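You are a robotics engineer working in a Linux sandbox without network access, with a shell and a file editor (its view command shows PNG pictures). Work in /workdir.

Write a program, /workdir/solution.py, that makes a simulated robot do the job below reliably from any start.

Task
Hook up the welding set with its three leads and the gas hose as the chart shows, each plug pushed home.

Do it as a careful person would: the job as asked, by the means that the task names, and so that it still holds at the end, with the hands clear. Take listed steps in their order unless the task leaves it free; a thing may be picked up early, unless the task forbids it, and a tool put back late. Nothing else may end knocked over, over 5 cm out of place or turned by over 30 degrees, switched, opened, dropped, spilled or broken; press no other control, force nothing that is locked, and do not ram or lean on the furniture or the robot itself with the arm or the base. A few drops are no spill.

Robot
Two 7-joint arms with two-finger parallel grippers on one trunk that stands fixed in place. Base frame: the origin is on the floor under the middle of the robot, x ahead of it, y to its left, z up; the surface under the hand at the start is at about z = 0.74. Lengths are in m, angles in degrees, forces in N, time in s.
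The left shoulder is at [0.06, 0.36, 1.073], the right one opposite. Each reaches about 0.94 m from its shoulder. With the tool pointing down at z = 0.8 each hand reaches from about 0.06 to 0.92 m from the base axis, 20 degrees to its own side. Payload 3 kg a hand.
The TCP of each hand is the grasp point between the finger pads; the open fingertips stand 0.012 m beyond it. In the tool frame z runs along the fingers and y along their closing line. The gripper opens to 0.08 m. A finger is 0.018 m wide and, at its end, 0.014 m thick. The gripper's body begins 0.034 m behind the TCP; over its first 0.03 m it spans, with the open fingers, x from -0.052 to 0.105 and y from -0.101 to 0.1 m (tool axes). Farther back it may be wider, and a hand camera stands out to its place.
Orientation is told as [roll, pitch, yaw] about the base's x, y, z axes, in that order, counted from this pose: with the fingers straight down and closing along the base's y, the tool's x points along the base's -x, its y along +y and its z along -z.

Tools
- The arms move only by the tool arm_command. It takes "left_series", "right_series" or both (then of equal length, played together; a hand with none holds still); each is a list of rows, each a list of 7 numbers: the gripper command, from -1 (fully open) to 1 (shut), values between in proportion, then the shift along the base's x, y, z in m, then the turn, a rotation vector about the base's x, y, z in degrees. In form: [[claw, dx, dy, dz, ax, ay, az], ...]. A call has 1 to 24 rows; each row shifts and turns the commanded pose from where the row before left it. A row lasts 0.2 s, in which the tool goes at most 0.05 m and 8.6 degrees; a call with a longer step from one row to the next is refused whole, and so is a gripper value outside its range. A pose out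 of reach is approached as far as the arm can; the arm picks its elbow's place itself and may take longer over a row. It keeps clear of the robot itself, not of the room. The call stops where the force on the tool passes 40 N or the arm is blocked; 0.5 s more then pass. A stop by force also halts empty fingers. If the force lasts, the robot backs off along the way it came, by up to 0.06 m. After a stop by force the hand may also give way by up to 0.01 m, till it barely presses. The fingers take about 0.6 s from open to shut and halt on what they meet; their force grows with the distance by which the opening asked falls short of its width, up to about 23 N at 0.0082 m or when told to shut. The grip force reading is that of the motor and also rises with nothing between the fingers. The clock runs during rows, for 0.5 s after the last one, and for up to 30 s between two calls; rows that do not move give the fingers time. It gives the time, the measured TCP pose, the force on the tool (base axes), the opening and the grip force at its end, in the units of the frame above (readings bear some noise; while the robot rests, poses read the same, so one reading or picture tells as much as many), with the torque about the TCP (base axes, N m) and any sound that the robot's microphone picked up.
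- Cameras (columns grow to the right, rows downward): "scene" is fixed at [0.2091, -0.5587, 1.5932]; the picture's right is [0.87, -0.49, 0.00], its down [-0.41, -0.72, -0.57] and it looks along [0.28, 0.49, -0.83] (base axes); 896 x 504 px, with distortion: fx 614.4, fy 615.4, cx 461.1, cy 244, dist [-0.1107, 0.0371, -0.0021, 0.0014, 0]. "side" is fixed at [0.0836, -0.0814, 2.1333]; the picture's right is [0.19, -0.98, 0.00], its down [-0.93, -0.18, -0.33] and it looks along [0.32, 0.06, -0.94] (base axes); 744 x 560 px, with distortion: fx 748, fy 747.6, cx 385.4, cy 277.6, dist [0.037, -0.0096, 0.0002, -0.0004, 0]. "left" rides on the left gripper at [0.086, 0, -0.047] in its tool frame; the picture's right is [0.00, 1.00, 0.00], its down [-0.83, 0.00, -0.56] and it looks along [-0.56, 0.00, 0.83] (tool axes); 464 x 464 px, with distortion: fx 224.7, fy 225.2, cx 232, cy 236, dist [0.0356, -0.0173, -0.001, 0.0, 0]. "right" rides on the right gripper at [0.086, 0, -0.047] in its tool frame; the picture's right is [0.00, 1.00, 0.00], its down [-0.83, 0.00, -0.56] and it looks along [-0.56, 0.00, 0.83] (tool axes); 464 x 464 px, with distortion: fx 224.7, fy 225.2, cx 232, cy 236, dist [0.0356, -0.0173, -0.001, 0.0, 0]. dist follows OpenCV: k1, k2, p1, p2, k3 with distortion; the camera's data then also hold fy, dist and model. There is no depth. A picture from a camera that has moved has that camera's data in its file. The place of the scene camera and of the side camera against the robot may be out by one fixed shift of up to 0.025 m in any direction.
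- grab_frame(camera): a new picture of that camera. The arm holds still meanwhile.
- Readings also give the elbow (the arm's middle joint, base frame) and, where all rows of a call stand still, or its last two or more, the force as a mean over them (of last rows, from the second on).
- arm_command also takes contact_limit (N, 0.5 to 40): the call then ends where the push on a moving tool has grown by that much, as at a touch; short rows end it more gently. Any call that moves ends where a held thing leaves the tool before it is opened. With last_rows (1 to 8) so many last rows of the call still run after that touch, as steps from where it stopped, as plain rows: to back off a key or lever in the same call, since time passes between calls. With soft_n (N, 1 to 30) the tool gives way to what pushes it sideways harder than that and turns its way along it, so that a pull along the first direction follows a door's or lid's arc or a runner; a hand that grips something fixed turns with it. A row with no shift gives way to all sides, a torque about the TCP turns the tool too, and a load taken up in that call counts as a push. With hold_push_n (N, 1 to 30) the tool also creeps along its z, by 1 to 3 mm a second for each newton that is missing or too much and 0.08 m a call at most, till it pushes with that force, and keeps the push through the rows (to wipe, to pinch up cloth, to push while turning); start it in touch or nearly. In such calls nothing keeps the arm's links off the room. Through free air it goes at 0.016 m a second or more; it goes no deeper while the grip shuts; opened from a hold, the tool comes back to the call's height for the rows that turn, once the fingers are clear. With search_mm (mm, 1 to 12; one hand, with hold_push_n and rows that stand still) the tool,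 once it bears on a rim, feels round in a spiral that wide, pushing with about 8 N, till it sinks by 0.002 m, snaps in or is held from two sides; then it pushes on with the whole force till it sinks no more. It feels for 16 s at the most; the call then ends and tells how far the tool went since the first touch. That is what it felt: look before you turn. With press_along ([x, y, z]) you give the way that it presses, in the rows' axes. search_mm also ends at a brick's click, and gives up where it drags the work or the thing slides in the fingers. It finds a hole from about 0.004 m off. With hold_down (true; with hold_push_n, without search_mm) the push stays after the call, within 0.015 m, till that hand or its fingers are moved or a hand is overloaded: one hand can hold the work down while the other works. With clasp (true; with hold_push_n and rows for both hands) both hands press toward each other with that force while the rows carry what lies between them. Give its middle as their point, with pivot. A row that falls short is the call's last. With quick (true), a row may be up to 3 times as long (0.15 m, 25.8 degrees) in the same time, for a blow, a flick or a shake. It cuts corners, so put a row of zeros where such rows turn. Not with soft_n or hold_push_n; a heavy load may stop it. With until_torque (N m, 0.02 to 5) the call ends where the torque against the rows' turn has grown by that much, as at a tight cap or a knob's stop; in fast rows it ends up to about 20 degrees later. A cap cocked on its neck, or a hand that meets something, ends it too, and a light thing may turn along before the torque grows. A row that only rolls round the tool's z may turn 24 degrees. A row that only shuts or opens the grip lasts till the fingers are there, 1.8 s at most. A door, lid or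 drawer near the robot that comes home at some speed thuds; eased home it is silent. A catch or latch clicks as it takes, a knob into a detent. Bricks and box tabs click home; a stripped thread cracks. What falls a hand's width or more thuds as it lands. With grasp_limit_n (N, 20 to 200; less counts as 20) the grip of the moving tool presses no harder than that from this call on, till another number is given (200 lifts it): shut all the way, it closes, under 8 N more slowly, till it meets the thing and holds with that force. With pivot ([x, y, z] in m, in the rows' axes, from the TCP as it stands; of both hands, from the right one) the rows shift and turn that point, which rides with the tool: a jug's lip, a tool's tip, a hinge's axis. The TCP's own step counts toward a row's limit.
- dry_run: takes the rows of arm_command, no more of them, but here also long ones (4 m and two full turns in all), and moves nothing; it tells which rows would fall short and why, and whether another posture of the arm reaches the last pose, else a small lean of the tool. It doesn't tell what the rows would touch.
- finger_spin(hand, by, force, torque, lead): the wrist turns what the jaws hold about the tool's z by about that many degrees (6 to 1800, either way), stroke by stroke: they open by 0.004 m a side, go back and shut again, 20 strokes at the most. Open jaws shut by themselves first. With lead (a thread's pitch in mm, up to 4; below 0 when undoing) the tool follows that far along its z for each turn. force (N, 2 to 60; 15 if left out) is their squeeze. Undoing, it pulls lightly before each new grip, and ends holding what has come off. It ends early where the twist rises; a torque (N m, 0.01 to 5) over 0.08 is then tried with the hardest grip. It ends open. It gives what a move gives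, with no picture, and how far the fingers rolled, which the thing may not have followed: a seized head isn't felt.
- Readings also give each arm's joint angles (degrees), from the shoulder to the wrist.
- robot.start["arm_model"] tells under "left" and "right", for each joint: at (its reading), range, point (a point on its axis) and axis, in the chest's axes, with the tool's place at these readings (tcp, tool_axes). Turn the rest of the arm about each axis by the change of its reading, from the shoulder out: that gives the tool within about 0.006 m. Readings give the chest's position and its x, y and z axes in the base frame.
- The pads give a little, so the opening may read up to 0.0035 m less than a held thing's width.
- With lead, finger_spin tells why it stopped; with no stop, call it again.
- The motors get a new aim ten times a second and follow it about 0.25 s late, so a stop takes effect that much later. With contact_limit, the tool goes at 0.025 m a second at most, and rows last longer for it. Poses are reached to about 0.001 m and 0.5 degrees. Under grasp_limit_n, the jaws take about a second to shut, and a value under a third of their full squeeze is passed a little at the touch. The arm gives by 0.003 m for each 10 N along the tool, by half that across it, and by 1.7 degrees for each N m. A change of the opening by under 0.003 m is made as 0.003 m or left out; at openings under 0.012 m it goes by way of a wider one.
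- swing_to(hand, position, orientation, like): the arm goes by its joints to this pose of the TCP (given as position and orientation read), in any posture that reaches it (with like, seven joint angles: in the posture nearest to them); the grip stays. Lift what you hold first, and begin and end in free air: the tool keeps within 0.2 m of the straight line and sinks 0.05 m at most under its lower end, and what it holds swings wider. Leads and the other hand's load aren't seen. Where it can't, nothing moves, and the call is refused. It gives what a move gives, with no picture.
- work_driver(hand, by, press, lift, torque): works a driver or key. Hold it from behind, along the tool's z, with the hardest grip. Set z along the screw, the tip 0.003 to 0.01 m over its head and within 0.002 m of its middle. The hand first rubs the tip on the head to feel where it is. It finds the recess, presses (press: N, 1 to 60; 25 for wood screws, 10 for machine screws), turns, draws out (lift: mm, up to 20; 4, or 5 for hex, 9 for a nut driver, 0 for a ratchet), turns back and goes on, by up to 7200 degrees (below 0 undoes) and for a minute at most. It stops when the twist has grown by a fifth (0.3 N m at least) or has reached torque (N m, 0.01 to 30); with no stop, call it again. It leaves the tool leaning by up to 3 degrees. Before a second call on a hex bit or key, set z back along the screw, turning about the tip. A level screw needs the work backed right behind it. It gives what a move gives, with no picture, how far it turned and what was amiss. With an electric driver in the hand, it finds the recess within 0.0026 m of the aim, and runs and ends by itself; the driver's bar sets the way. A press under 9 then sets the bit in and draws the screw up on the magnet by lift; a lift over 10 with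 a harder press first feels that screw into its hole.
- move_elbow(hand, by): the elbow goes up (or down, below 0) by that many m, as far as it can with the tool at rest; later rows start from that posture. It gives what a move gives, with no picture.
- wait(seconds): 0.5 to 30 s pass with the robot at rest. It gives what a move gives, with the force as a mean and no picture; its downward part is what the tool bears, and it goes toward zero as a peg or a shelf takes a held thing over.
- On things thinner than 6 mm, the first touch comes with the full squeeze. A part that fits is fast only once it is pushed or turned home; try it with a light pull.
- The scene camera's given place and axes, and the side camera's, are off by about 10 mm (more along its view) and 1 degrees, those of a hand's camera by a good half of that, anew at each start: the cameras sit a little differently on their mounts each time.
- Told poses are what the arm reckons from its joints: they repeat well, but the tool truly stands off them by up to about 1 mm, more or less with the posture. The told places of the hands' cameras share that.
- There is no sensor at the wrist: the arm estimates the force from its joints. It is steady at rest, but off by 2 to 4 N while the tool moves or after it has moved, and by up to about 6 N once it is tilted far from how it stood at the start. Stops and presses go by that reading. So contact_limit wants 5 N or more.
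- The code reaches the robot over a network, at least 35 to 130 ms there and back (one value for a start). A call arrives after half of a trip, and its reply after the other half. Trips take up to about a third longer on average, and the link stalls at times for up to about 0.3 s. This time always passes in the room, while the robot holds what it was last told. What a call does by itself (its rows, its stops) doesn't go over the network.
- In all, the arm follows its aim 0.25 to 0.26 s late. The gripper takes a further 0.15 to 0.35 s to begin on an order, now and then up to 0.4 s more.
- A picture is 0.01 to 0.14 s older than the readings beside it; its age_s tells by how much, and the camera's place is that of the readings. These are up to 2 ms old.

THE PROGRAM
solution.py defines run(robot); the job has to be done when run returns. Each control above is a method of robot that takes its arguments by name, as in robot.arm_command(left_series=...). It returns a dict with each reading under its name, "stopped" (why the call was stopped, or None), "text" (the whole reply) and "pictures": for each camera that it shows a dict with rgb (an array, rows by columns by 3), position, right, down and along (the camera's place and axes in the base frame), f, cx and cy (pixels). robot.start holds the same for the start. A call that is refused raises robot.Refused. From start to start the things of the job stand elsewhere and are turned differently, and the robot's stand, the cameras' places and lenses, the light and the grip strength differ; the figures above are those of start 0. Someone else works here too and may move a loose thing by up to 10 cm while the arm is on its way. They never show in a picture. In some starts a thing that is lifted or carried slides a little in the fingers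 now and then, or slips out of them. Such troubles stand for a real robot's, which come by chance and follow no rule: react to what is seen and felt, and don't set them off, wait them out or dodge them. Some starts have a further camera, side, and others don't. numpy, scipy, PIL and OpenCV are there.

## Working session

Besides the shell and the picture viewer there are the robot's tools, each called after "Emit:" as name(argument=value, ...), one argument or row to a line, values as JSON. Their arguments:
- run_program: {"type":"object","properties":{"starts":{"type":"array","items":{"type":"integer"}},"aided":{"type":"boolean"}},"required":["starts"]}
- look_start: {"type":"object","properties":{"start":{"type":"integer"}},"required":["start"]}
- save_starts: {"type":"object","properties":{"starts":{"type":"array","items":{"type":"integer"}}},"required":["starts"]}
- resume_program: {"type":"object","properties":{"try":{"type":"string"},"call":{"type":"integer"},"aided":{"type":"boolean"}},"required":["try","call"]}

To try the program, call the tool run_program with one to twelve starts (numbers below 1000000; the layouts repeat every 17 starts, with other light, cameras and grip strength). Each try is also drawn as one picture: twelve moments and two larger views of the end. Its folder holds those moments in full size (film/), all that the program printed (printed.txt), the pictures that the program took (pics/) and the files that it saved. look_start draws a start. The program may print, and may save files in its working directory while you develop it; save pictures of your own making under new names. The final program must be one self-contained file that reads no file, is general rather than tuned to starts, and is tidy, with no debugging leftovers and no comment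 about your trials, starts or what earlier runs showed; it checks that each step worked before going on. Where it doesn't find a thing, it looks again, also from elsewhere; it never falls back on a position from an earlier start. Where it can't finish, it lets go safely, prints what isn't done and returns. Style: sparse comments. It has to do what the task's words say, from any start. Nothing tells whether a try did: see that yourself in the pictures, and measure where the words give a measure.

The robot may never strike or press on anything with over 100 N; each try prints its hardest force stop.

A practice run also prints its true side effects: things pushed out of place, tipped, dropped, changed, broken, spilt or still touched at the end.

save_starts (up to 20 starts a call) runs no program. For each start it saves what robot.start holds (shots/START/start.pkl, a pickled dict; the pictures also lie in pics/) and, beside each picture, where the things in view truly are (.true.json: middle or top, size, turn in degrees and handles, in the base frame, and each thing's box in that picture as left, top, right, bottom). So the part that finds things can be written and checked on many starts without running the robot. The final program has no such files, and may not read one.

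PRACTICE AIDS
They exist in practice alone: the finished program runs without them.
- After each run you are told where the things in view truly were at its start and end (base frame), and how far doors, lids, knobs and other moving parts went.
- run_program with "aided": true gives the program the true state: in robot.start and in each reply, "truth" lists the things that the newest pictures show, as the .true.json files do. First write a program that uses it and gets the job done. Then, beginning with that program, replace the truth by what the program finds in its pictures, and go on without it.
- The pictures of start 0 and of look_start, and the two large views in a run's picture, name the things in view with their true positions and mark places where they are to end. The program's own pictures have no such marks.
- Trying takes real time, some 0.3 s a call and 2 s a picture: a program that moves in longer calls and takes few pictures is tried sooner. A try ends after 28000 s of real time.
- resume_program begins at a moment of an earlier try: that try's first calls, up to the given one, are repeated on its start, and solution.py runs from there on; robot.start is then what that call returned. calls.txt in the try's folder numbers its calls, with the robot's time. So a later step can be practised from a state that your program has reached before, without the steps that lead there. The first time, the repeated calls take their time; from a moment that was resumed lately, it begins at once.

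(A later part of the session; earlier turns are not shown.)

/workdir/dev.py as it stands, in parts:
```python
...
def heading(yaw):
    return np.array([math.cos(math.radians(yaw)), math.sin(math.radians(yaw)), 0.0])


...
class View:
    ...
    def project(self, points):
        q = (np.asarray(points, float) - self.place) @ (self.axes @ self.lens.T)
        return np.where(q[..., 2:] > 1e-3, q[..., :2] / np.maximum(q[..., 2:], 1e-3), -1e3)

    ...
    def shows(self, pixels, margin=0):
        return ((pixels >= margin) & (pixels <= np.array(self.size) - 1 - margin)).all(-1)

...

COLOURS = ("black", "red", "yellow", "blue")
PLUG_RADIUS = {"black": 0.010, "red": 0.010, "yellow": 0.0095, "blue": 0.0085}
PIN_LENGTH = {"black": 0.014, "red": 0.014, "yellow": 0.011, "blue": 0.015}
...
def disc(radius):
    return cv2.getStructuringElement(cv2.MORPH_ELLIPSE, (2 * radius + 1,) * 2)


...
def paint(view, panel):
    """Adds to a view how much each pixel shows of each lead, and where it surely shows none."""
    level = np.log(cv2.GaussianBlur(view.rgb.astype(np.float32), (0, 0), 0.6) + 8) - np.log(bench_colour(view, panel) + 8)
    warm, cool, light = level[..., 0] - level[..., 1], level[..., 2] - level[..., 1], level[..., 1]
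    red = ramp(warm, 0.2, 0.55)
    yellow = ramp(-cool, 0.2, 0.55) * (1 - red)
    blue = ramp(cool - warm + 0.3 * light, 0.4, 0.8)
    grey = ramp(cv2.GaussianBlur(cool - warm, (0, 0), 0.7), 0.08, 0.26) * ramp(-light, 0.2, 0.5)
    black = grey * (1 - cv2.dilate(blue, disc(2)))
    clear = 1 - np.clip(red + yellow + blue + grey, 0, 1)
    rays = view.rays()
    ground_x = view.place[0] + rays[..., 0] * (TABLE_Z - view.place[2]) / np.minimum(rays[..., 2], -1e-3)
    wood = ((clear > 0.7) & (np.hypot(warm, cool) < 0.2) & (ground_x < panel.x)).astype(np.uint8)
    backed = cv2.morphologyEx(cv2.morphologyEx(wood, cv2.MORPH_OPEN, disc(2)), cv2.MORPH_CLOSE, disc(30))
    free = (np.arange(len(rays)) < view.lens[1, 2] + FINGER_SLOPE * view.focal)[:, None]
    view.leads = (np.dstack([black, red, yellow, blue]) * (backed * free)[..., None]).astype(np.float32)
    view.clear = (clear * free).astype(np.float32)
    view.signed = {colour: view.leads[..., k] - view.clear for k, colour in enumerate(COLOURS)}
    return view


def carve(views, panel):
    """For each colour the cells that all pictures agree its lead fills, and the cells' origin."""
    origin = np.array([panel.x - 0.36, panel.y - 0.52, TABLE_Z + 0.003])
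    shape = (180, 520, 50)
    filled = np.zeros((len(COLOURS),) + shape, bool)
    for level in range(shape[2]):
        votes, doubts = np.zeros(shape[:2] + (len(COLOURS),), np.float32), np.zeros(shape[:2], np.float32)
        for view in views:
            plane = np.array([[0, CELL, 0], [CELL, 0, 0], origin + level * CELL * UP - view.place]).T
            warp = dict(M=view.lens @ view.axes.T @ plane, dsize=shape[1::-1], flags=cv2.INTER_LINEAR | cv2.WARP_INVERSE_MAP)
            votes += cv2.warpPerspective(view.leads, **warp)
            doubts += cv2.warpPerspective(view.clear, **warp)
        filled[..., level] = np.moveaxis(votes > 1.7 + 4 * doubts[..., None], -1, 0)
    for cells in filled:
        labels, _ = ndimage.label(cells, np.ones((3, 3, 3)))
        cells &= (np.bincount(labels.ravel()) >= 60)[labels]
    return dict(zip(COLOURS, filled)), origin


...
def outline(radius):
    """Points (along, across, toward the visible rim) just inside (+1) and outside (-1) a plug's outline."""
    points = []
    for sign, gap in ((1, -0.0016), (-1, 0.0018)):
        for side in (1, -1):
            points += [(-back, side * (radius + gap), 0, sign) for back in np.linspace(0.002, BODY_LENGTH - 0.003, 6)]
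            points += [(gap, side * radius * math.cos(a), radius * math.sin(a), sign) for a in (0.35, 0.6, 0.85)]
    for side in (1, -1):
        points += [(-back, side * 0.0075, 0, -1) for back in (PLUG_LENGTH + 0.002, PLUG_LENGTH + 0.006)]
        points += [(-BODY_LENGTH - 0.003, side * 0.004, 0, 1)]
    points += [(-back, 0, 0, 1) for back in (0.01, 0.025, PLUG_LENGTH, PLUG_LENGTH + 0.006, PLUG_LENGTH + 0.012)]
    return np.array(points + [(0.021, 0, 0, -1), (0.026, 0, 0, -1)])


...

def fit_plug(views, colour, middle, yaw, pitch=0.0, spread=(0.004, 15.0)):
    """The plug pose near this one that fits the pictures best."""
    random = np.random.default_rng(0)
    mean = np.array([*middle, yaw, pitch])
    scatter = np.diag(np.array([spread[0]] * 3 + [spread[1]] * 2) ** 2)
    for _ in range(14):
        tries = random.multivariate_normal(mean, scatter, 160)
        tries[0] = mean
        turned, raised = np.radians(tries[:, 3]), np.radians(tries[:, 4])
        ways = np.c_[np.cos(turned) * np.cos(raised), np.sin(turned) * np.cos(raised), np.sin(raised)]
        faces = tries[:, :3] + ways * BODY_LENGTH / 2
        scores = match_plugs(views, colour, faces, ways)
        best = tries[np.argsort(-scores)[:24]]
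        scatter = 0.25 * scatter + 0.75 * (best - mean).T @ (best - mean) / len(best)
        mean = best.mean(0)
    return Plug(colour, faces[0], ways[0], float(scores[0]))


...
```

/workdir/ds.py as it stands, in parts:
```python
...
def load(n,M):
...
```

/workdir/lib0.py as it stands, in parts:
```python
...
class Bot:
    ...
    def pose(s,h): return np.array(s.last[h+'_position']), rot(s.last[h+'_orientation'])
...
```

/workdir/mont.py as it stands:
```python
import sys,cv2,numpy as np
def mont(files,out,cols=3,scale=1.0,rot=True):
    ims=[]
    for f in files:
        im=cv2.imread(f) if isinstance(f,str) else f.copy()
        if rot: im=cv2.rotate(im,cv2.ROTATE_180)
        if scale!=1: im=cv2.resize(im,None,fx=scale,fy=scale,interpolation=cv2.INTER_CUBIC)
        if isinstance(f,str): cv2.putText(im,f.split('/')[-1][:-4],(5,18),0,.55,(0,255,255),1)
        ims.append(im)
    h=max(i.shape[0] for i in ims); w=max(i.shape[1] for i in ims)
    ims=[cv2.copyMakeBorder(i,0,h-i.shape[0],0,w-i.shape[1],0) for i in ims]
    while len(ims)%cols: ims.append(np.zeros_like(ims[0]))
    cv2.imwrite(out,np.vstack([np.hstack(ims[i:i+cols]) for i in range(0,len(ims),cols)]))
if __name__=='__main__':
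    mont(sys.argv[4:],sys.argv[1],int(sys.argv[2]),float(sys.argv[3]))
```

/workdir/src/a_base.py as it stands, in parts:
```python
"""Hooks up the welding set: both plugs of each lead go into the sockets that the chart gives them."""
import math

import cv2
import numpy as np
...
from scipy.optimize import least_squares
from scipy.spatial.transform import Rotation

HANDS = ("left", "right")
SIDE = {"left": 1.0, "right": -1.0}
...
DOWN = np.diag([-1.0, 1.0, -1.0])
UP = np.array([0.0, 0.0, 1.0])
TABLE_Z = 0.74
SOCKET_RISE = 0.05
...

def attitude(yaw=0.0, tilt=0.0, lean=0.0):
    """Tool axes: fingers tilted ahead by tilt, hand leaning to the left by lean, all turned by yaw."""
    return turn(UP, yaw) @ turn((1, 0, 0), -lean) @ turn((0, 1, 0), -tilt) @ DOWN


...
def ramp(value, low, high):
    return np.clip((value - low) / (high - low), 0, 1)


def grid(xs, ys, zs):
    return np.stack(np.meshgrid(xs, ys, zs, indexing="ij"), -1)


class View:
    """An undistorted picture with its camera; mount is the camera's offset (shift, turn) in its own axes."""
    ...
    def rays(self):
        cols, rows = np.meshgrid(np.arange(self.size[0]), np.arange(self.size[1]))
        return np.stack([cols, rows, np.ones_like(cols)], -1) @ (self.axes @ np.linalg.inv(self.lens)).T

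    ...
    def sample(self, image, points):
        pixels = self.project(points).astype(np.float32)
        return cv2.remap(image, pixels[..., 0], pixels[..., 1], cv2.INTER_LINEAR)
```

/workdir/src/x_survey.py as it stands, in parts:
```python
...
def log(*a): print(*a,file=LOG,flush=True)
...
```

View /workdir/v/o.png

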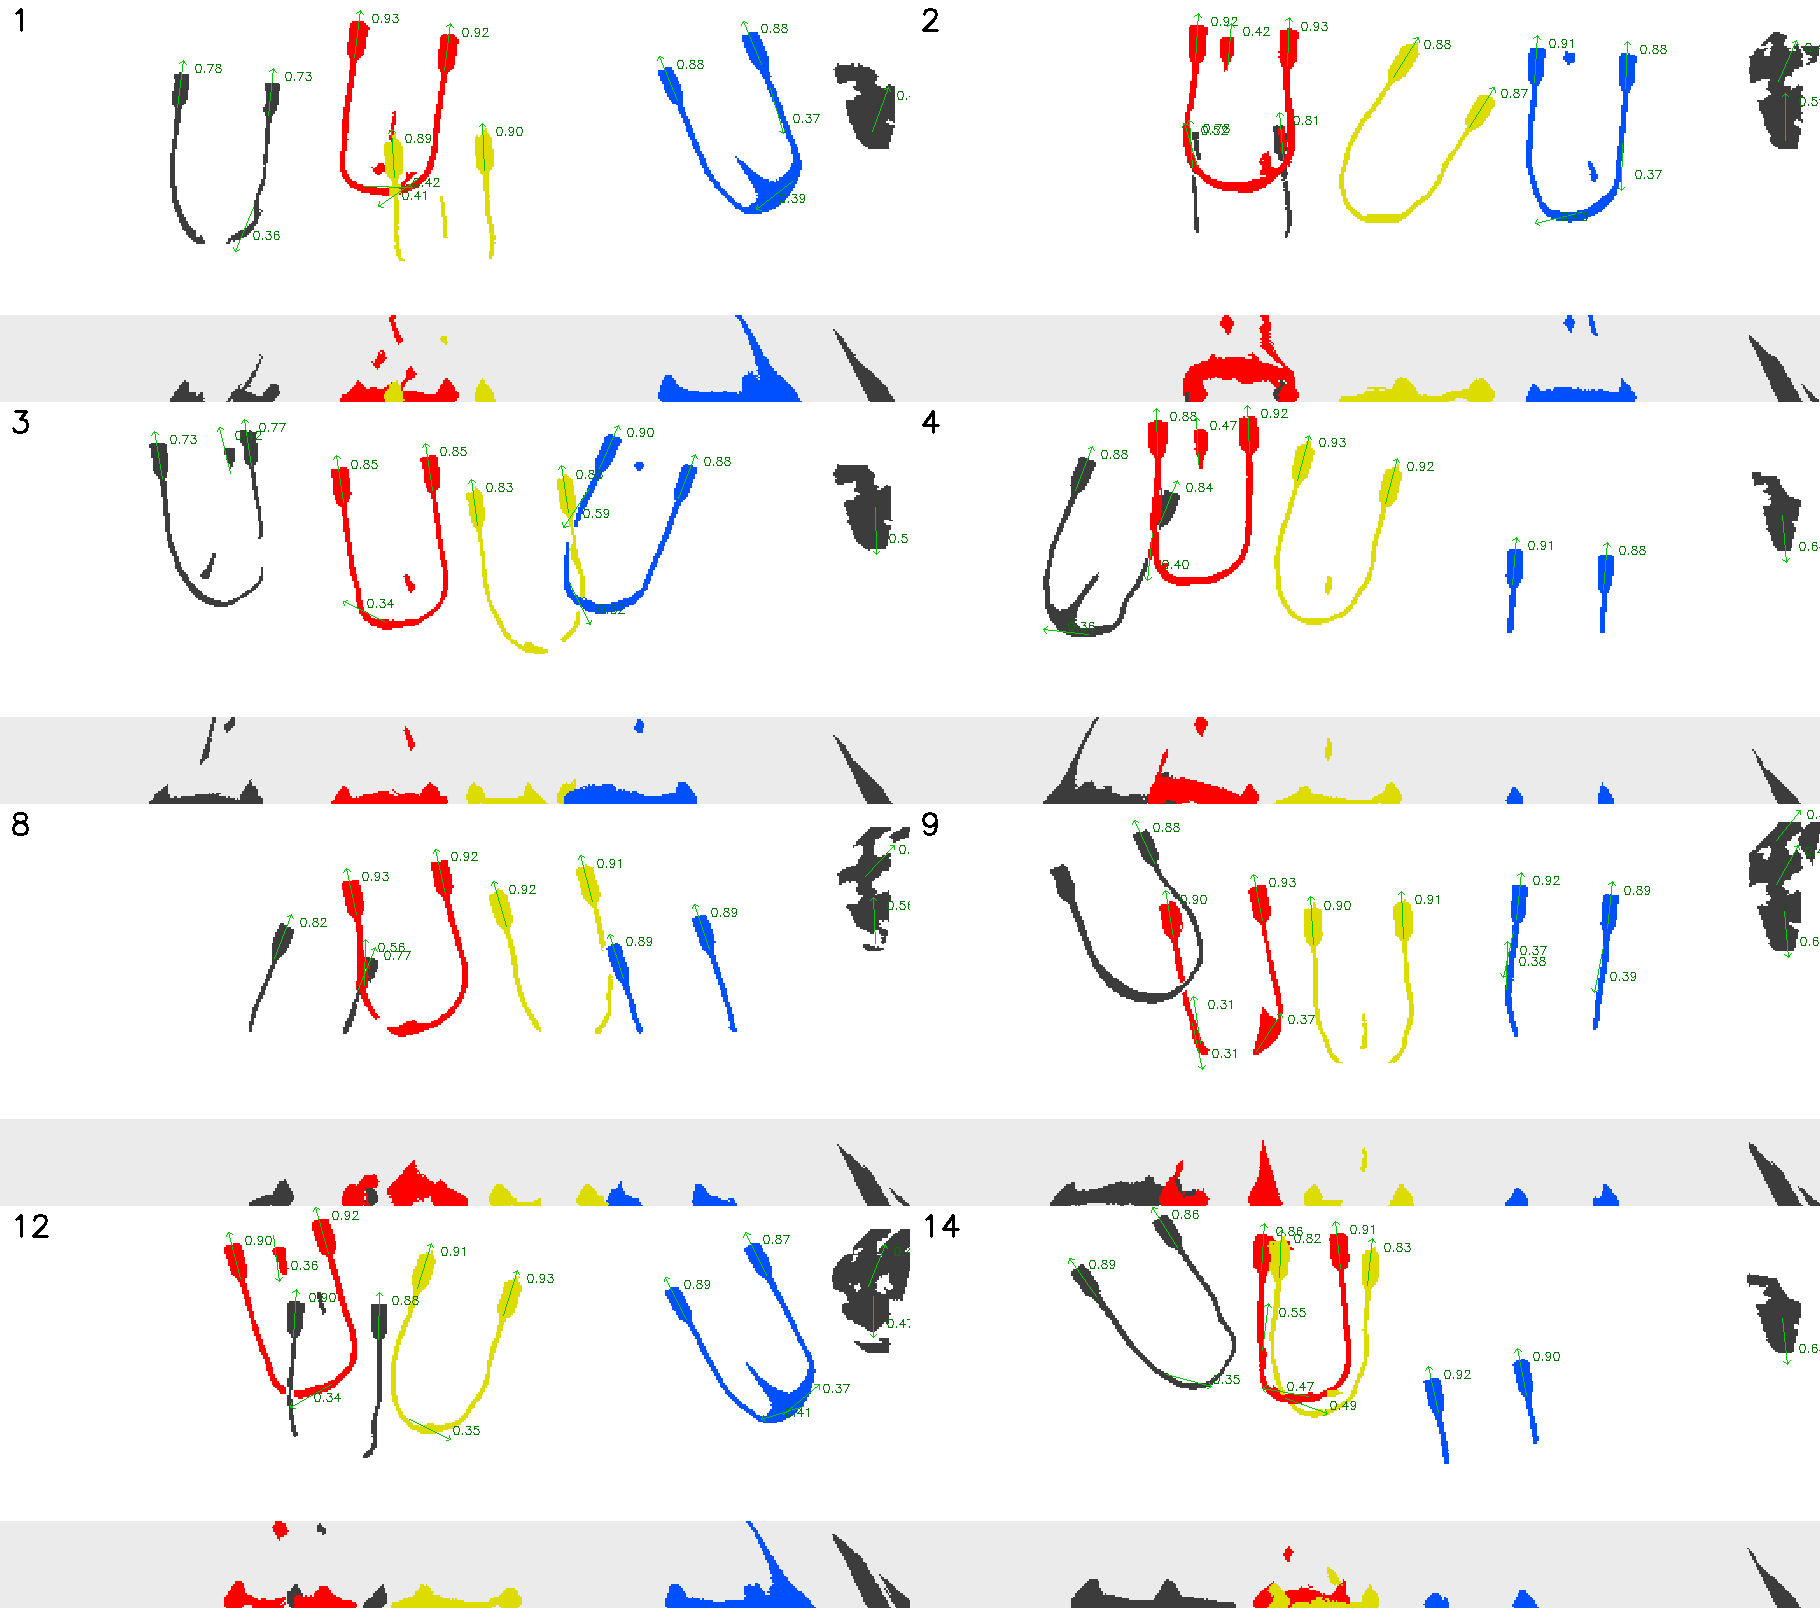

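```bash
cd /workdir && cat > t_v.py <<'EOF'
import dev as M, numpy as np, ds, cv2, types
from mont import mont
ims=[]
for n in (0,3,9,16):
    V,S,m,T=ds.load(n,M)
    v=[v for v in V if v.tag=='chart'][0]; ims.append(v.rgb[:,:,::-1].copy())
mont(ims,'v/a.png',4,1.0,True)
ims=[]
for n in (1,3,8,14):
    V,S,m,T=ds.load(n,M); P=types.SimpleNamespace(x=S[:,0].mean(),y=S[:,1].mean())
    t=[t for t in T if t['name']=='black plug'][0]
    for v in [v for v in V if v.tag=='top'][:2]:
        M.paint(v,P); p=v.project(np.array(t['centre'])).astype(int); sl=np.s_[max(0,p[1]-32):p[1]+32,max(0,p[0]-24):p[0]+24]
        ims+= [cv2.resize(np.clip(v.rgb[sl][:,:,::-1]*1.5,0,255).astype(np.uint8),None,fx=4,fy=4,interpolation=0),cv2.resize(cv2.cvtColor((v.signed['black'][sl]*127+128).astype(np.uint8),cv2.COLOR_GRAY2BGR),None,fx=4,fy=4,interpolation=0)]
mont(ims,'v/b.png',8,1.0,True)
EOF
python3 t_v.py
```

```text
(no output)
```

View /workdir/v/a.png

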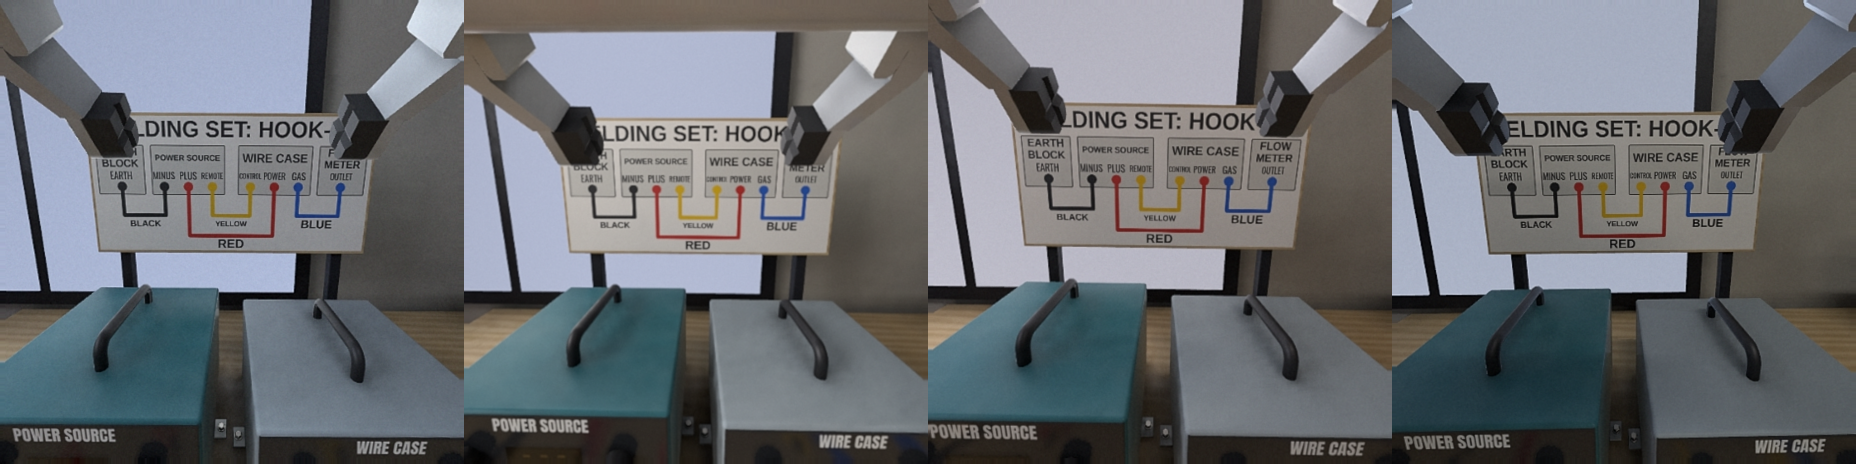

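View /workdir/v/b.png

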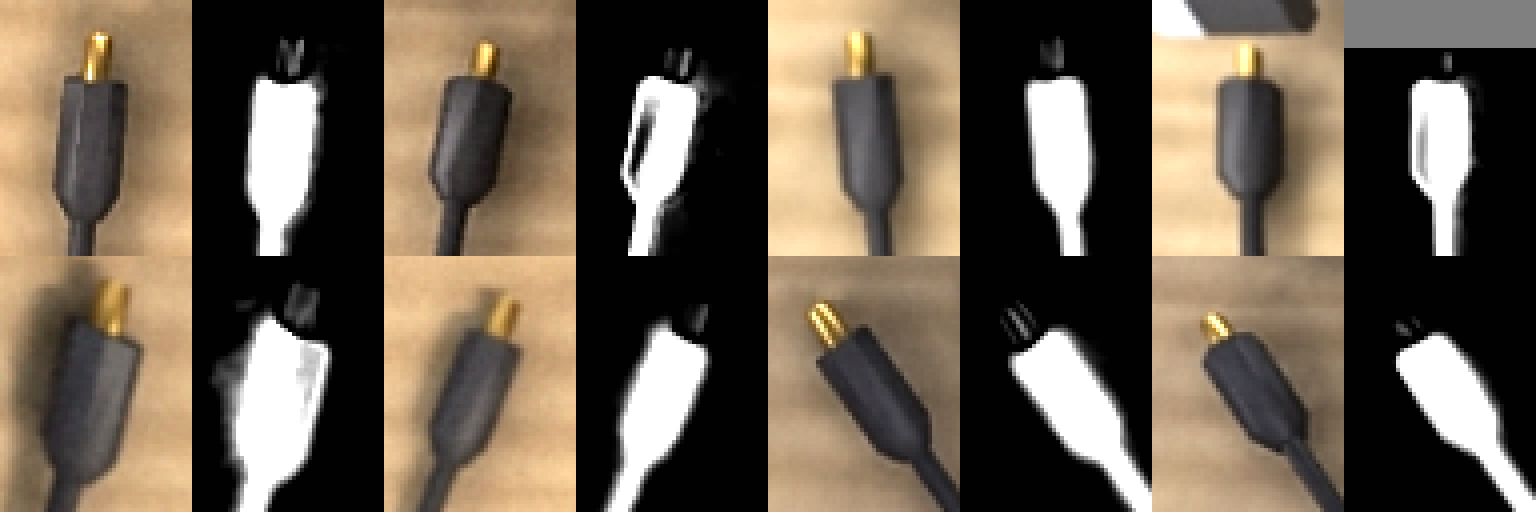

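```bash
cd /workdir
cat > src/b2_chart.py <<'EOF'


# Chart: one coloured stroke under each socket's name, spaced like the sockets

def ink_name(tint):
    red, green, blue = np.log(tint + 0.05)
    strengths = {"red": red - green, "yellow": green - blue, "blue": blue - red, "black": 0.35}
    return max(strengths, key=strengths.get)


def read_chart(view, sockets):
    """The colour of the lead for each socket, or None."""
    middle = sockets.mean(0)
    sheet = grid([middle[0] + 0.25], middle[1] + np.arange(0.35, -0.35, -0.001), middle[2] + np.arange(0.1, 0.45, 0.002))
    picture = view.sample(view.rgb, sheet[0].swapaxes(0, 1)).astype(np.float32) + 4
    tints = picture / cv2.morphologyEx(picture, cv2.MORPH_CLOSE, np.ones((1, 21), np.uint8))
    spacing = (sockets[:, 1] - sockets[0, 1]) / (sockets[-1, 1] - sockets[0, 1])
    votes = Counter()
    for row in tints:
        columns, _ = find_peaks(1 - row.min(1), height=0.45, prominence=0.3, distance=9)
        names = [ink_name(row[column]) for column in columns]
        for first in range(len(columns) - len(sockets) + 1):
            spots, wiring = columns[first:first + len(sockets)], tuple(names[first:first + len(sockets)])
            fits = np.abs((spots - spots[0]) / (spots[-1] - spots[0]) - spacing).max() < 0.04
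            if fits and sorted(wiring) == sorted(COLOURS * 2):
                votes[wiring] += 1
    return next((wiring for wiring, count in votes.most_common(1) if count >= 3), None)
EOF
python3 - <<'EOF'
s=open('/workdir/src/a_base.py').read()
s=s.replace("import math\n","import math\nfrom collections import Counter\n").replace("from scipy.spatial.transform","from scipy.signal import find_peaks\nfrom scipy.spatial.transform")
s=s.replace('TABLE_Z = 0.74','COLOURS = ("black", "red", "yellow", "blue")\nTABLE_Z = 0.74')
open('/workdir/src/a_base.py','w').write(s)
s=open('/workdir/src/c_leads.py').read()
s=s.replace('COLOURS = ("black", "red", "yellow", "blue")\n','')
s=s.replace("0.08, 0.26) * ramp(-light, 0.2, 0.5)","0.1, 0.3) * ramp(-light, -0.05, 0.2)")
s=s.replace("""    view.leads = (np.dstack([black, red, yellow, blue]) * (backed * free)[..., None]).astype(np.float32)
    view.clear = (clear * free).astype(np.float32)
    view.signed = {colour: view.leads[..., k] - view.clear for k, colour in enumerate(COLOURS)}
""","""    shares = (np.dstack([black * backed, red, yellow, blue]) * free[..., None]).astype(np.float32)
    view.leads, view.clear = shares * backed[..., None], (clear * free).astype(np.float32)
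    view.signed = {colour: shares[..., k] - view.clear for k, colour in enumerate(COLOURS)}
""")
open('/workdir/src/c_leads.py','w').write(s)
EOF
cat src/a_base.py src/b_sockets.py src/b2_chart.py src/c_leads.py > dev.py
cat > t_chart.py <<'EOF'
import dev as M, ds, time
src=open('dev.py').read().replace("    return next((wiring","    print(votes.most_common(3))\n    return next((wiring"); G={}; exec(src,G)
for n in range(17):
    V,S,m,T=ds.load(n,M); G['read_chart']([v for v in V if v.tag=='chart'][0],S)
EOF
python3 t_chart.py; python3 t_lead.py $(seq 0 16) | cut -c1-150 | grep -v extra
```

```text
[(('black', 'black', 'red', 'yellow', 'yellow', 'red', 'blue', 'blue'), 27)]
[(('black', 'black', 'red', 'yellow', 'yellow', 'red', 'blue', 'blue'), 24)]
[(('black', 'black', 'red', 'yellow', 'yellow', 'red', 'blue', 'blue'), 27)]
[(('black', 'black', 'red', 'yellow', 'yellow', 'red', 'blue', 'blue'), 26)]
[(('black', 'black', 'red', 'yellow', 'yellow', 'red', 'blue', 'blue'), 26)]
[(('black', 'black', 'red', 'yellow', 'yellow', 'red', 'blue', 'blue'), 27)]
[(('black', 'black', 'red', 'yellow', 'yellow', 'red', 'blue', 'blue'), 27)]
[(('black', 'black', 'red', 'yellow', 'yellow', 'red', 'blue', 'blue'), 26)]
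[(('black', 'black', 'red', 'yellow', 'yellow', 'red', 'blue', 'blue'), 26)]
[(('black', 'black', 'red', 'yellow', 'yellow', 'red', 'blue', 'blue'), 27)]
[(('black', 'black', 'red', 'yellow', 'yellow', 'red', 'blue', 'blue'), 26)]
[(('black', 'black', 'red', 'yellow', 'yellow', 'red', 'blue', 'blue'), 27)]
[(('black', 'black', 'red', 'yellow', 'yellow', 'red', 'blue', 'blue'), 25)]
[(('black', 'black', 'red', 'yellow', 'yellow', 'red', 'blue', 'blue'), 26)]
[(('black', 'black', 'red', 'yellow', 'yellow', 'red', 'blue', 'blue'), 19)]
[(('black', 'black', 'red', 'yellow', 'yellow', 'red', 'blue', 'blue'), 26)]
[(('black', 'black', 'red', 'yellow', 'yellow', 'red', 'blue', 'blue'), 22)]
1 [0.2 0.8 0.6]  black [-1.65  0.51 -0.03  0.43 -5.95  0.77] t90 blue [-1.21 -0.15  4.27 -1.04  0.2   0.87] t90 blue [-0.76  0.47  4.12  0.63  0.86  0
2 [0.2 0.8 0.6]  black [  -3.5  -102.77    1.5     0.7    -3.84    0.77] t90 black [-3.23  1.47  1.5   0.7  -3.84  0.77] t90 blue [-1.62  0.01  3.8   
3 [0.2 0.8 0.6]  black [-2.7  -1.02 -0.8   1.3  -4.16  0.79] t90 black [-2.06 -0.44 -0.6   1.62 -4.11  0.76] t90 blue [-0.18  2.65  1.04  0.69 -0.51  
6 [0.2 0.8 0.6]  black [-3.35  1.87  3.15  2.67 -5.4   0.83] t90 black [-4.01  1.76  1.6   2.03 -6.13  0.87] t90 blue [-1.09 -0.29  3.51  0.71  4.98  
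11 [0.2 0.8 0.7]  black [-3.32  2.59  0.76  3.2  -7.31  0.82] t90 black [-2.62  2.18  2.12  0.76 -1.94  0.87] t90 blue [-0.69  0.33  2.96  0.25  0.3  
15 [0.2 0.8 0.6]  black [-1.66  0.76  1.1  -0.16 -5.47  0.77] t90 yellow [-0.51  0.09 -0.41  0.29 -4.06  0.92] t90 blue [-0.34 -0.43  2.74 -0.41 -1.31
16 [0.2 0.8 0.7]  black [-1.41  2.36  0.41  1.73 -5.59  0.89] t90 black [-2.73  2.24  2.33  1.73  0.08  0.87] t90 red [-0.61  1.08 -3.32  0.22 -6.77  
black [-2.23  0.72  1.54  0.56 -2.12  0.86] [ 0.7  17.52  1.28  1.33  3.62  0.04]
red [-0.64  0.    0.4   0.01 -0.72  0.92] [0.68 0.78 1.14 0.68 2.23 0.02]
yellow [ 0.1   0.1  -0.41  0.04 -0.95  0.9 ] [0.75 0.58 0.83 0.62 1.45 0.03]
blue [-0.85  0.37  0.95 -0.26 -0.51  0.88] [0.86 1.11 1.5  0.84 1.88 0.01]
```

```bash
cd /workdir && cat > t_tune.py <<'EOF'
import dev as M, numpy as np, ds, types, sys
np.set_printoptions(precision=2,suppress=True,linewidth=170)
D=[]
for n in range(17):
    V,S,m,T=ds.load(n,M); D.append(([v for v in V if v.tag=='top'],types.SimpleNamespace(x=S[:,0].mean(),y=S[:,1].mean()),T))
base=open('dev.py').read().replace("red + yellow + blue + grey","red + yellow + blue + black")
def test(name,subs,cols):
    s=base
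    for a,b in subs:
        assert a in s,a
        s=s.replace(a,b)
    G={}; exec(s,G); E={c:[] for c in cols}
    for V,P,T in D:
        W=[G['paint'](v,P) for v in V]
        for tr in T:
            c=tr['name'].split()[0]
            if c not in cols or tr['tilt']!=90: continue
            u=M.heading(tr['yaw']+90); face=np.array(tr['centre'])+u*(tr['size'][2]/2-M.PIN_LENGTH[c])
            p=G['fit_plug']([v for v in W if v.shows(v.project(face))],c,face-u*.016,tr['yaw']+90); d=p.face-face
            E[c].append([d@u*1e3,d@np.cross(M.UP,u)*1e3,d[2]*1e3,(p.yaw-tr['yaw']-90+180)%360-180,p.pitch,p.quality])
    for c in cols: e=np.array(E[c]); print(name,c,e.mean(0),e.std(0),flush=True)
g="ramp(cv2.GaussianBlur(cool - warm, (0, 0), 0.7), 0.1, 0.3) * ramp(-light, -0.05, 0.2)"
if sys.argv[1]=='0':
  test('base',[],M.COLOURS)
  for k,lo,hi in((.3,.18,.42),(.3,.12,.4),(.5,.22,.55),(.2,.1,.35)):
    test(f'k{k} {lo} {hi}',[(g,f"ramp(cool - warm - {k}*light, {lo}, {hi}) * ramp(-light, -0.05, 0.1)")],['black'])
else:
  for a,b in((-.001,.0012),(-.0007,.0007)):
    test(f'gap{a}',[("(1, -0.0016), (-1, 0.0018)",f"(1, {a}), (-1, {b})")],M.COLOURS)
  test('blue r',[('"blue": 0.0085','"blue": 0.009'),("(1, -0.0016), (-1, 0.0018)",f"(1, -0.001), (-1, 0.001)")],['blue'])
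EOF
(OMP_NUM_THREADS=1 python3 t_tune.py 0 > /tmp/a.txt 2>&1 & OMP_NUM_THREADS=1 python3 t_tune.py 1 > /tmp/b.txt 2>&1; wait); cat /tmp/a.txt /tmp/b.txt
```

```text
base black [-2.31  0.75  1.61  0.5  -1.89  0.84] [0.86 1.12 1.42 1.45 3.71 0.04]
base red [-0.66  0.05  0.25 -0.07 -0.97  0.91] [0.68 0.8  1.08 0.7  1.5  0.02]
base yellow [ 0.24  0.01 -0.17 -0.07 -0.95  0.89] [0.76 0.6  0.8  0.62 1.31 0.03]
base blue [-2.55  0.58  0.76 -0.37 -1.37  0.9 ] [0.8  0.92 1.31 0.94 2.29 0.01]
k0.3 0.18 0.42 black [-0.42  0.11 -0.09  0.12 -0.33  0.85] [0.83 0.98 1.73 1.03 2.79 0.05]
k0.3 0.12 0.4 black [-0.11 -0.09  0.26 -0.21  0.17  0.8 ] [0.85 0.99 2.05 1.59 2.97 0.07]
k0.5 0.22 0.55 black [-0.15 -0.01 -0.51  0.29 -0.57  0.81] [0.79 0.88 2.2  1.31 3.24 0.07]
k0.2 0.1 0.35 black [-0.42  0.11  0.31 -0.08 -0.8   0.83] [0.85 0.99 1.91 1.33 3.15 0.06]
gap-0.001 black [-2.22  0.82  1.38  0.58 -1.77  0.78] [0.94 1.05 1.58 1.41 3.87 0.06]
gap-0.001 red [-0.59  0.11  0.23  0.12 -1.04  0.88] [0.7  0.76 0.95 0.63 1.38 0.04]
gap-0.001 yellow [ 0.25  0.06 -0.17  0.23 -0.89  0.78] [0.7  0.61 0.75 0.67 1.41 0.04]
gap-0.001 blue [-2.44  0.6   0.72 -0.26 -0.83  0.88] [0.77 0.97 1.28 0.83 2.03 0.02]
gap-0.0007 black [-2.06  0.75  1.36  0.48 -1.58  0.7 ] [0.97 1.05 1.54 1.52 3.87 0.08]
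gap-0.0007 red [-0.51  0.12  0.21  0.19 -1.04  0.76] [0.66 0.72 0.87 0.6  1.02 0.05]
gap-0.0007 yellow [ 0.41 -0.04 -0.1   0.27 -0.41  0.63] [0.76 0.76 0.89 1.21 1.76 0.04]
gap-0.0007 blue [-2.28  0.66  0.77  0.02 -0.06  0.82] [0.77 0.91 1.34 0.71 1.85 0.05]
blue r blue [-2.58  0.61  0.64 -0.11 -0.59  0.83] [0.81 0.94 1.33 0.93 2.17 0.04]
```

```bash
cd /workdir && python3 - <<'EOF'
s=open('/workdir/src/c_leads.py').read()
a=s.index("    blue = ramp("); b=s.index("    rays = view.rays()")
s=s[:a]+'''    grey = ramp(cool - warm - 0.3 * light, 0.18, 0.42) * ramp(-light, -0.05, 0.1) * (1 - red) * (1 - yellow)
    blue = ramp(cool - warm + 0.3 * light, 0.45, 0.85)
    fringe = cv2.dilate(blue, disc(2))
    blue, black = np.maximum(blue, fringe * ramp(cool - warm, 0.2, 0.6)), grey * (1 - fringe)
    clear = 1 - np.clip(red + yellow + blue + black, 0, 1)
'''+s[b:]
s=s.replace("(1, -0.0016), (-1, 0.0018)","(1, -0.0013), (-1, 0.0015)")
s=s.replace("shape = (180, 520, 50)","shape = (180, 520, 45)")
open('/workdir/src/c_leads.py','w').write(s)
EOF
cat src/a_base.py src/b_sockets.py src/b2_chart.py src/c_leads.py > dev.py; python3 t_lead.py $(seq 0 16) | cut -c1-150 | tail -4
cat > src/e_arms.py <<'EOF'


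# Arms

PARK = np.array([0.38, 0.5, 1.12])
PARK_POSTURE = [-23, -35, 0, 150, 0, 65, -23]


class Arms:
    """Poses are pairs of TCP place and tool axes."""

    def __init__(self, robot):
        self.robot = robot
        self.state = dict(robot.start)
        self.claw = {hand: -1.0 for hand in HANDS}
        self.mount = {hand: np.zeros(6) for hand in HANDS}
        self.snaps = 0

    def call(self, name, **arguments):
        reply = getattr(self.robot, name)(**arguments)
        self.state.update(reply)
        self.snaps += any("heard" in line and "snap" in line for line in reply["text"].splitlines())
        log_call(self, name, arguments, reply)  #dev
        return reply

    def place(self, hand):
        return np.array(self.state[hand + "_position"], float)

    def axes(self, hand):
        return Rotation.from_euler("xyz", self.state[hand + "_orientation"], degrees=True).as_matrix() @ DOWN

    def force(self, hand):
        return np.array(self.state[hand + "_ft_force"], float)

    def opening(self, hand):
        return self.state[hand + "_opening"]

    def at(self, hand, pose, shift=0.003, twist=2.0):
        return (np.linalg.norm(self.place(hand) - pose[0]) < shift
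                and np.linalg.norm(twist_between(self.axes(hand), pose[1])) < twist)

    def rows(self, hand, poses, step):
        rows, place, axes = [], self.place(hand), self.axes(hand)
        for goal, goal_axes in poses:
            shift, twist = np.asarray(goal, float) - place, twist_between(axes, goal_axes)
            count = max(1, math.ceil(np.linalg.norm(shift) / step), math.ceil(np.linalg.norm(twist) / (180 * step)))
            rows += [[self.claw[hand], *(shift / count).tolist(), *(twist / count).tolist()]] * count
            place, axes = np.asarray(goal, float), goal_axes
        return rows

    def rest(self, hand, count=1):
        return [[self.claw[hand]] + [0.0] * 6] * count

    def play(self, series, **options):
        """Plays rows for one hand or both; tells whether they ran to their end."""
        length = max(len(rows) for rows in series.values())
        series = {hand + "_series": rows + self.rest(hand, length - len(rows)) for hand, rows in series.items()}
        for first in range(0, length, 24):
            if self.call("arm_command", **{name: rows[first:first + 24] for name, rows in series.items()}, **options)["stopped"]:
                return False
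        return True

    def follow(self, hand, poses, step=0.045, **options):
        return self.play({hand: self.rows(hand, poses, step) + self.rest(hand)}, **options)

    def move_both(self, poses):
        return self.play({hand: self.rows(hand, [pose], 0.045) + self.rest(hand) for hand, pose in poses.items()})

    def reaches(self, hand, poses):
        reply = self.robot.dry_run(**{hand + "_series": self.rows(hand, poses, 5.0)})
        log('   dry', hand, [v for k, v in reply.items() if 'short' in k])  #dev
        return not any("fall short" in key for key in reply)

    def set_jaws(self, hand, width):
        self.claw[hand] = float(np.clip(1 - width / 0.04, -1, 1))

    def jaws(self, hand, width):
        self.set_jaws(hand, width)
        self.play({hand: self.rest(hand, 4)})

    def park(self, *hands):
        """Takes the hands high up to their sides and the arms to their easy posture."""
        poses = {hand: (PARK * (1, SIDE[hand], 1), DOWN) for hand in hands}
        for hand in hands:
            self.set_jaws(hand, 0.08)
        self.move_both(poses)
        for hand in hands:
            off = np.abs(np.array(self.state[hand + "_joint angles"]) - PARK_POSTURE).max()
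            if off > 20 or not self.at(hand, poses[hand], 0.01, 5.0):
                try:
                    self.call("swing_to", hand=hand, position=poses[hand][0].tolist(), orientation=[0, 0, 0], like=PARK_POSTURE)
                except self.robot.Refused:
                    pass

    def look(self, hand):
        return View(self.robot.grab_frame(camera=hand)["pictures"][hand], hand, self.mount[hand])
EOF
python3 - <<'EOF'
s=open('/workdir/src/a_base.py').read()
s=s.replace("def attitude(",'''def twist_between(axes, goal_axes):
    return Rotation.from_matrix(goal_axes @ axes.T).as_rotvec(degrees=True)


def attitude(''')
open('/workdir/src/a_base.py','w').write(s)
EOF
grep -n "dry\|short" runs/010_start0/printed.txt runs/010_start0/log.txt 2>/dev/null | head -8 | cut -c1-600; cat runs/011_start1/log.txt | head -30 | cut -c1-200; ls runs/009_start0/pics | head -5; grep -n "heard" -r runs/009_start0/log.txt | head -2 | cut -c1-500
```

```text
runs/010_start0/log.txt:2:left hand would fall short: row 4, 5, 6 (row 4: joint 5, 6 at its end (1 is at the shoulder); short by 0.023 m and 0.0 degrees; another posture of the arm reaches the last pose) ['stopped', 'text', 'left hand would fall short', 'pictures']
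runs/010_start0/log.txt:4:left hand would fall short: row 1, 2, 3 (row 1: joint 5, 6 at its end (1 is at the shoulder); short by 0.023 m and 1.0 degrees; another posture of the arm reaches the last pose) {'stopped': None, 'left hand would fall short': 'row 1, 2, 3 (row 1: joint 5, 6 at its end (1 is at the shoulder); short by 0.023 m and 1.0 degrees; another posture of the arm reaches the last pose)', 'pictures': {}}
park left [0.3801 0.5004 1.12  ] [-23.9, -37.7, 0.2, 146.6, 0.1, 71.2, -23.8] [-0.057, 0.3079, 1.3728] None 3.6
park right [ 0.3802 -0.4994  1.1203] [-23.6, -37.8, 0.0, 146.6, 0.0, 71.3, -23.6] [-0.0582, -0.309, 1.3729] None 7.8
left first [0.4193 0.1698 1.0204] [-6.4, -27.9, 35.2, 151.3, 18.1, 48.8, 14.6] [-0.0219, 0.3031, 1.3842] None
right first [ 0.4195 -0.1703  1.0192] [-6.5, -27.8, 35.4, 151.5, 17.8, 48.5, 15.1] [-0.0219, -0.3029, 1.3838] None
0.6730000000000002 -0.30070000000000574 0.3052999999999886 [1 2 2 2 2 2 2 1]
park right [ 0.3794 -0.4999  1.1196] [-23.6, -37.9, -0.2, 146.8, 0.1, 71.1, -24.0] [-0.0579, -0.3088, 1.373] None 16.8
left cal [0.5229 0.2451 0.8994] [-14.7, 4.0, 28.1, 145.2, -1.6, 26.5, -15.4] [0.161, 0.3459, 1.3828] None
left cal [0.5334 0.1452 0.8698] [17.0, 13.3, 2.1, 140.8, -57.2, 8.8, 74.6] [0.2052, 0.3121, 1.3619] None
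left cal [0.5126 0.0455 0.8999] [17.9, 15.1, 17.5, 127.9, -15.0, 36.8, 76.8] [0.203, 0.288, 1.358] None
left cal [0.5228 0.085  0.9002] [22.6, 19.5, 16.9, 120.3, -41.5, 60.4, 63.7] [0.2169, 0.2691, 1.345] None
left cal [0.5228 0.2044 0.9   ] [-23.7, 6.0, 40.6, 144.7, 62.8, 24.0, -38.4] [0.169, 0.3492, 1.3811] None
left cal [0.5727 0.1456 0.9701] [-8.2, 17.8, 31.5, 111.5, -3.6, 67.2, 25.1] [0.2281, 0.3409, 1.3519] None
left top [0.6727 0.3254 0.9698] [-14.6, 32.5, 22.1, 87.3, -9.3, 84.5, 9.1] [0.2949, 0.3891, 1.2981] None
left top [0.553 0.185 0.97 ] [-11.6, 16.5, 30.9, 112.6, -1.2, 73.9, 20.3] [0.2231, 0.35, 1.3559] None
left top [0.6734 0.0655 0.9703] [5.9, 47.1, 27.7, 65.3, -9.3, 91.0, 30.8] [0.336, 0.293, 1.2349] None
left chart [0.6327 0.0025 1.0801] [17.3, 10.4, 16.8, 114.9, -61.7, 29.3, 81.8] [0.1811, 0.2969, 1.37] None
park left [0.3804 0.5002 1.12  ] [-23.5, -37.8, -0.1, 146.7, -0.2, 71.1, -23.8] [-0.0581, 0.3088, 1.373] None 42.8
right cal [ 0.5232 -0.2408  0.8999] [-4.7, 3.8, 18.7, 144.8, -0.3, 27.0, -15.4] [0.1609, -0.3422, 1.3828] None
right cal [ 0.5329 -0.1405  0.8698] [25.8, 13.4, -5.8, 141.0, -53.0, 7.9, 72.0] [0.2009, -0.301, 1.361] None
right cal [ 0.5131 -0.0412  0.9001] [25.6, 14.9, 10.2, 127.5, -11.9, 36.5, 74.9] [0.1981, -0.2782, 1.3571] None
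right cal [ 0.523  -0.0803  0.9007] [32.3, 19.0, 7.2, 120.2, -38.3, 58.9, 61.9] [0.2069, -0.2551, 1.345] None
right cal [ 0.5232 -0.2017  0.8995] [-6.0, 5.3, 23.1, 144.1, 65.0, 25.9, -39.0] [0.168, -0.3391, 1.381] None
right cal [ 0.5732 -0.1403  0.9691] [0.6, 17.1, 22.5, 110.8, -0.8, 67.3, 23.2] [0.226, -0.327, 1.353] None
right top [ 0.6728 -0.3214  0.9704] [-8.0, 31.2, 14.0, 87.6, -5.2, 83.9, 6.9] [0.293, -0.3719, 1.3019] None
right top [ 0.5526 -0.1806  0.9703] [-1.3, 15.2, 20.2, 112.6, 1.9, 73.8, 18.5] [0.2181, -0.3351, 1.358] None
right top [ 0.6729 -0.0601  0.97  ] [11.3, 45.8, 19.5, 65.0, -3.9, 90.7, 28.2] [0.33, -0.2779, 1.2371] None
park right [ 0.3797 -0.4999  1.1197] [-23.3, -38.0, -0.4, 146.9, -0.1, 71.0, -23.8] [-0.059, -0.3089, 1.373] None 65.3
000_left.json
000_left.png
000_right.json
000_right.png
000_scene.json
16:   in 14.4 [-21.9   3.5   1.5] ['heard: snap']
32:   in 13.9 [-8.7  2.5 -0.2] ['heard: snap']Traceback (most recent call last):
  File "/workdir/t_lead.py", line 20, in <module>
    im=draw(cells,o,pl); cv2.putText(im,str(n),(10,30),0,1,(0,0,0),2); ims.append(im)
  File "/workdir/t_lead.py", line 7, in draw
    top[v.any(2)]=COL[c]; side[v.any(0).T]=COL[c]
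                          ~~~~^^^^^^^^^^^^
IndexError: boolean index did not match indexed array along axis 0; size of axis is 50 but size of corresponding boolean axis is 45
```

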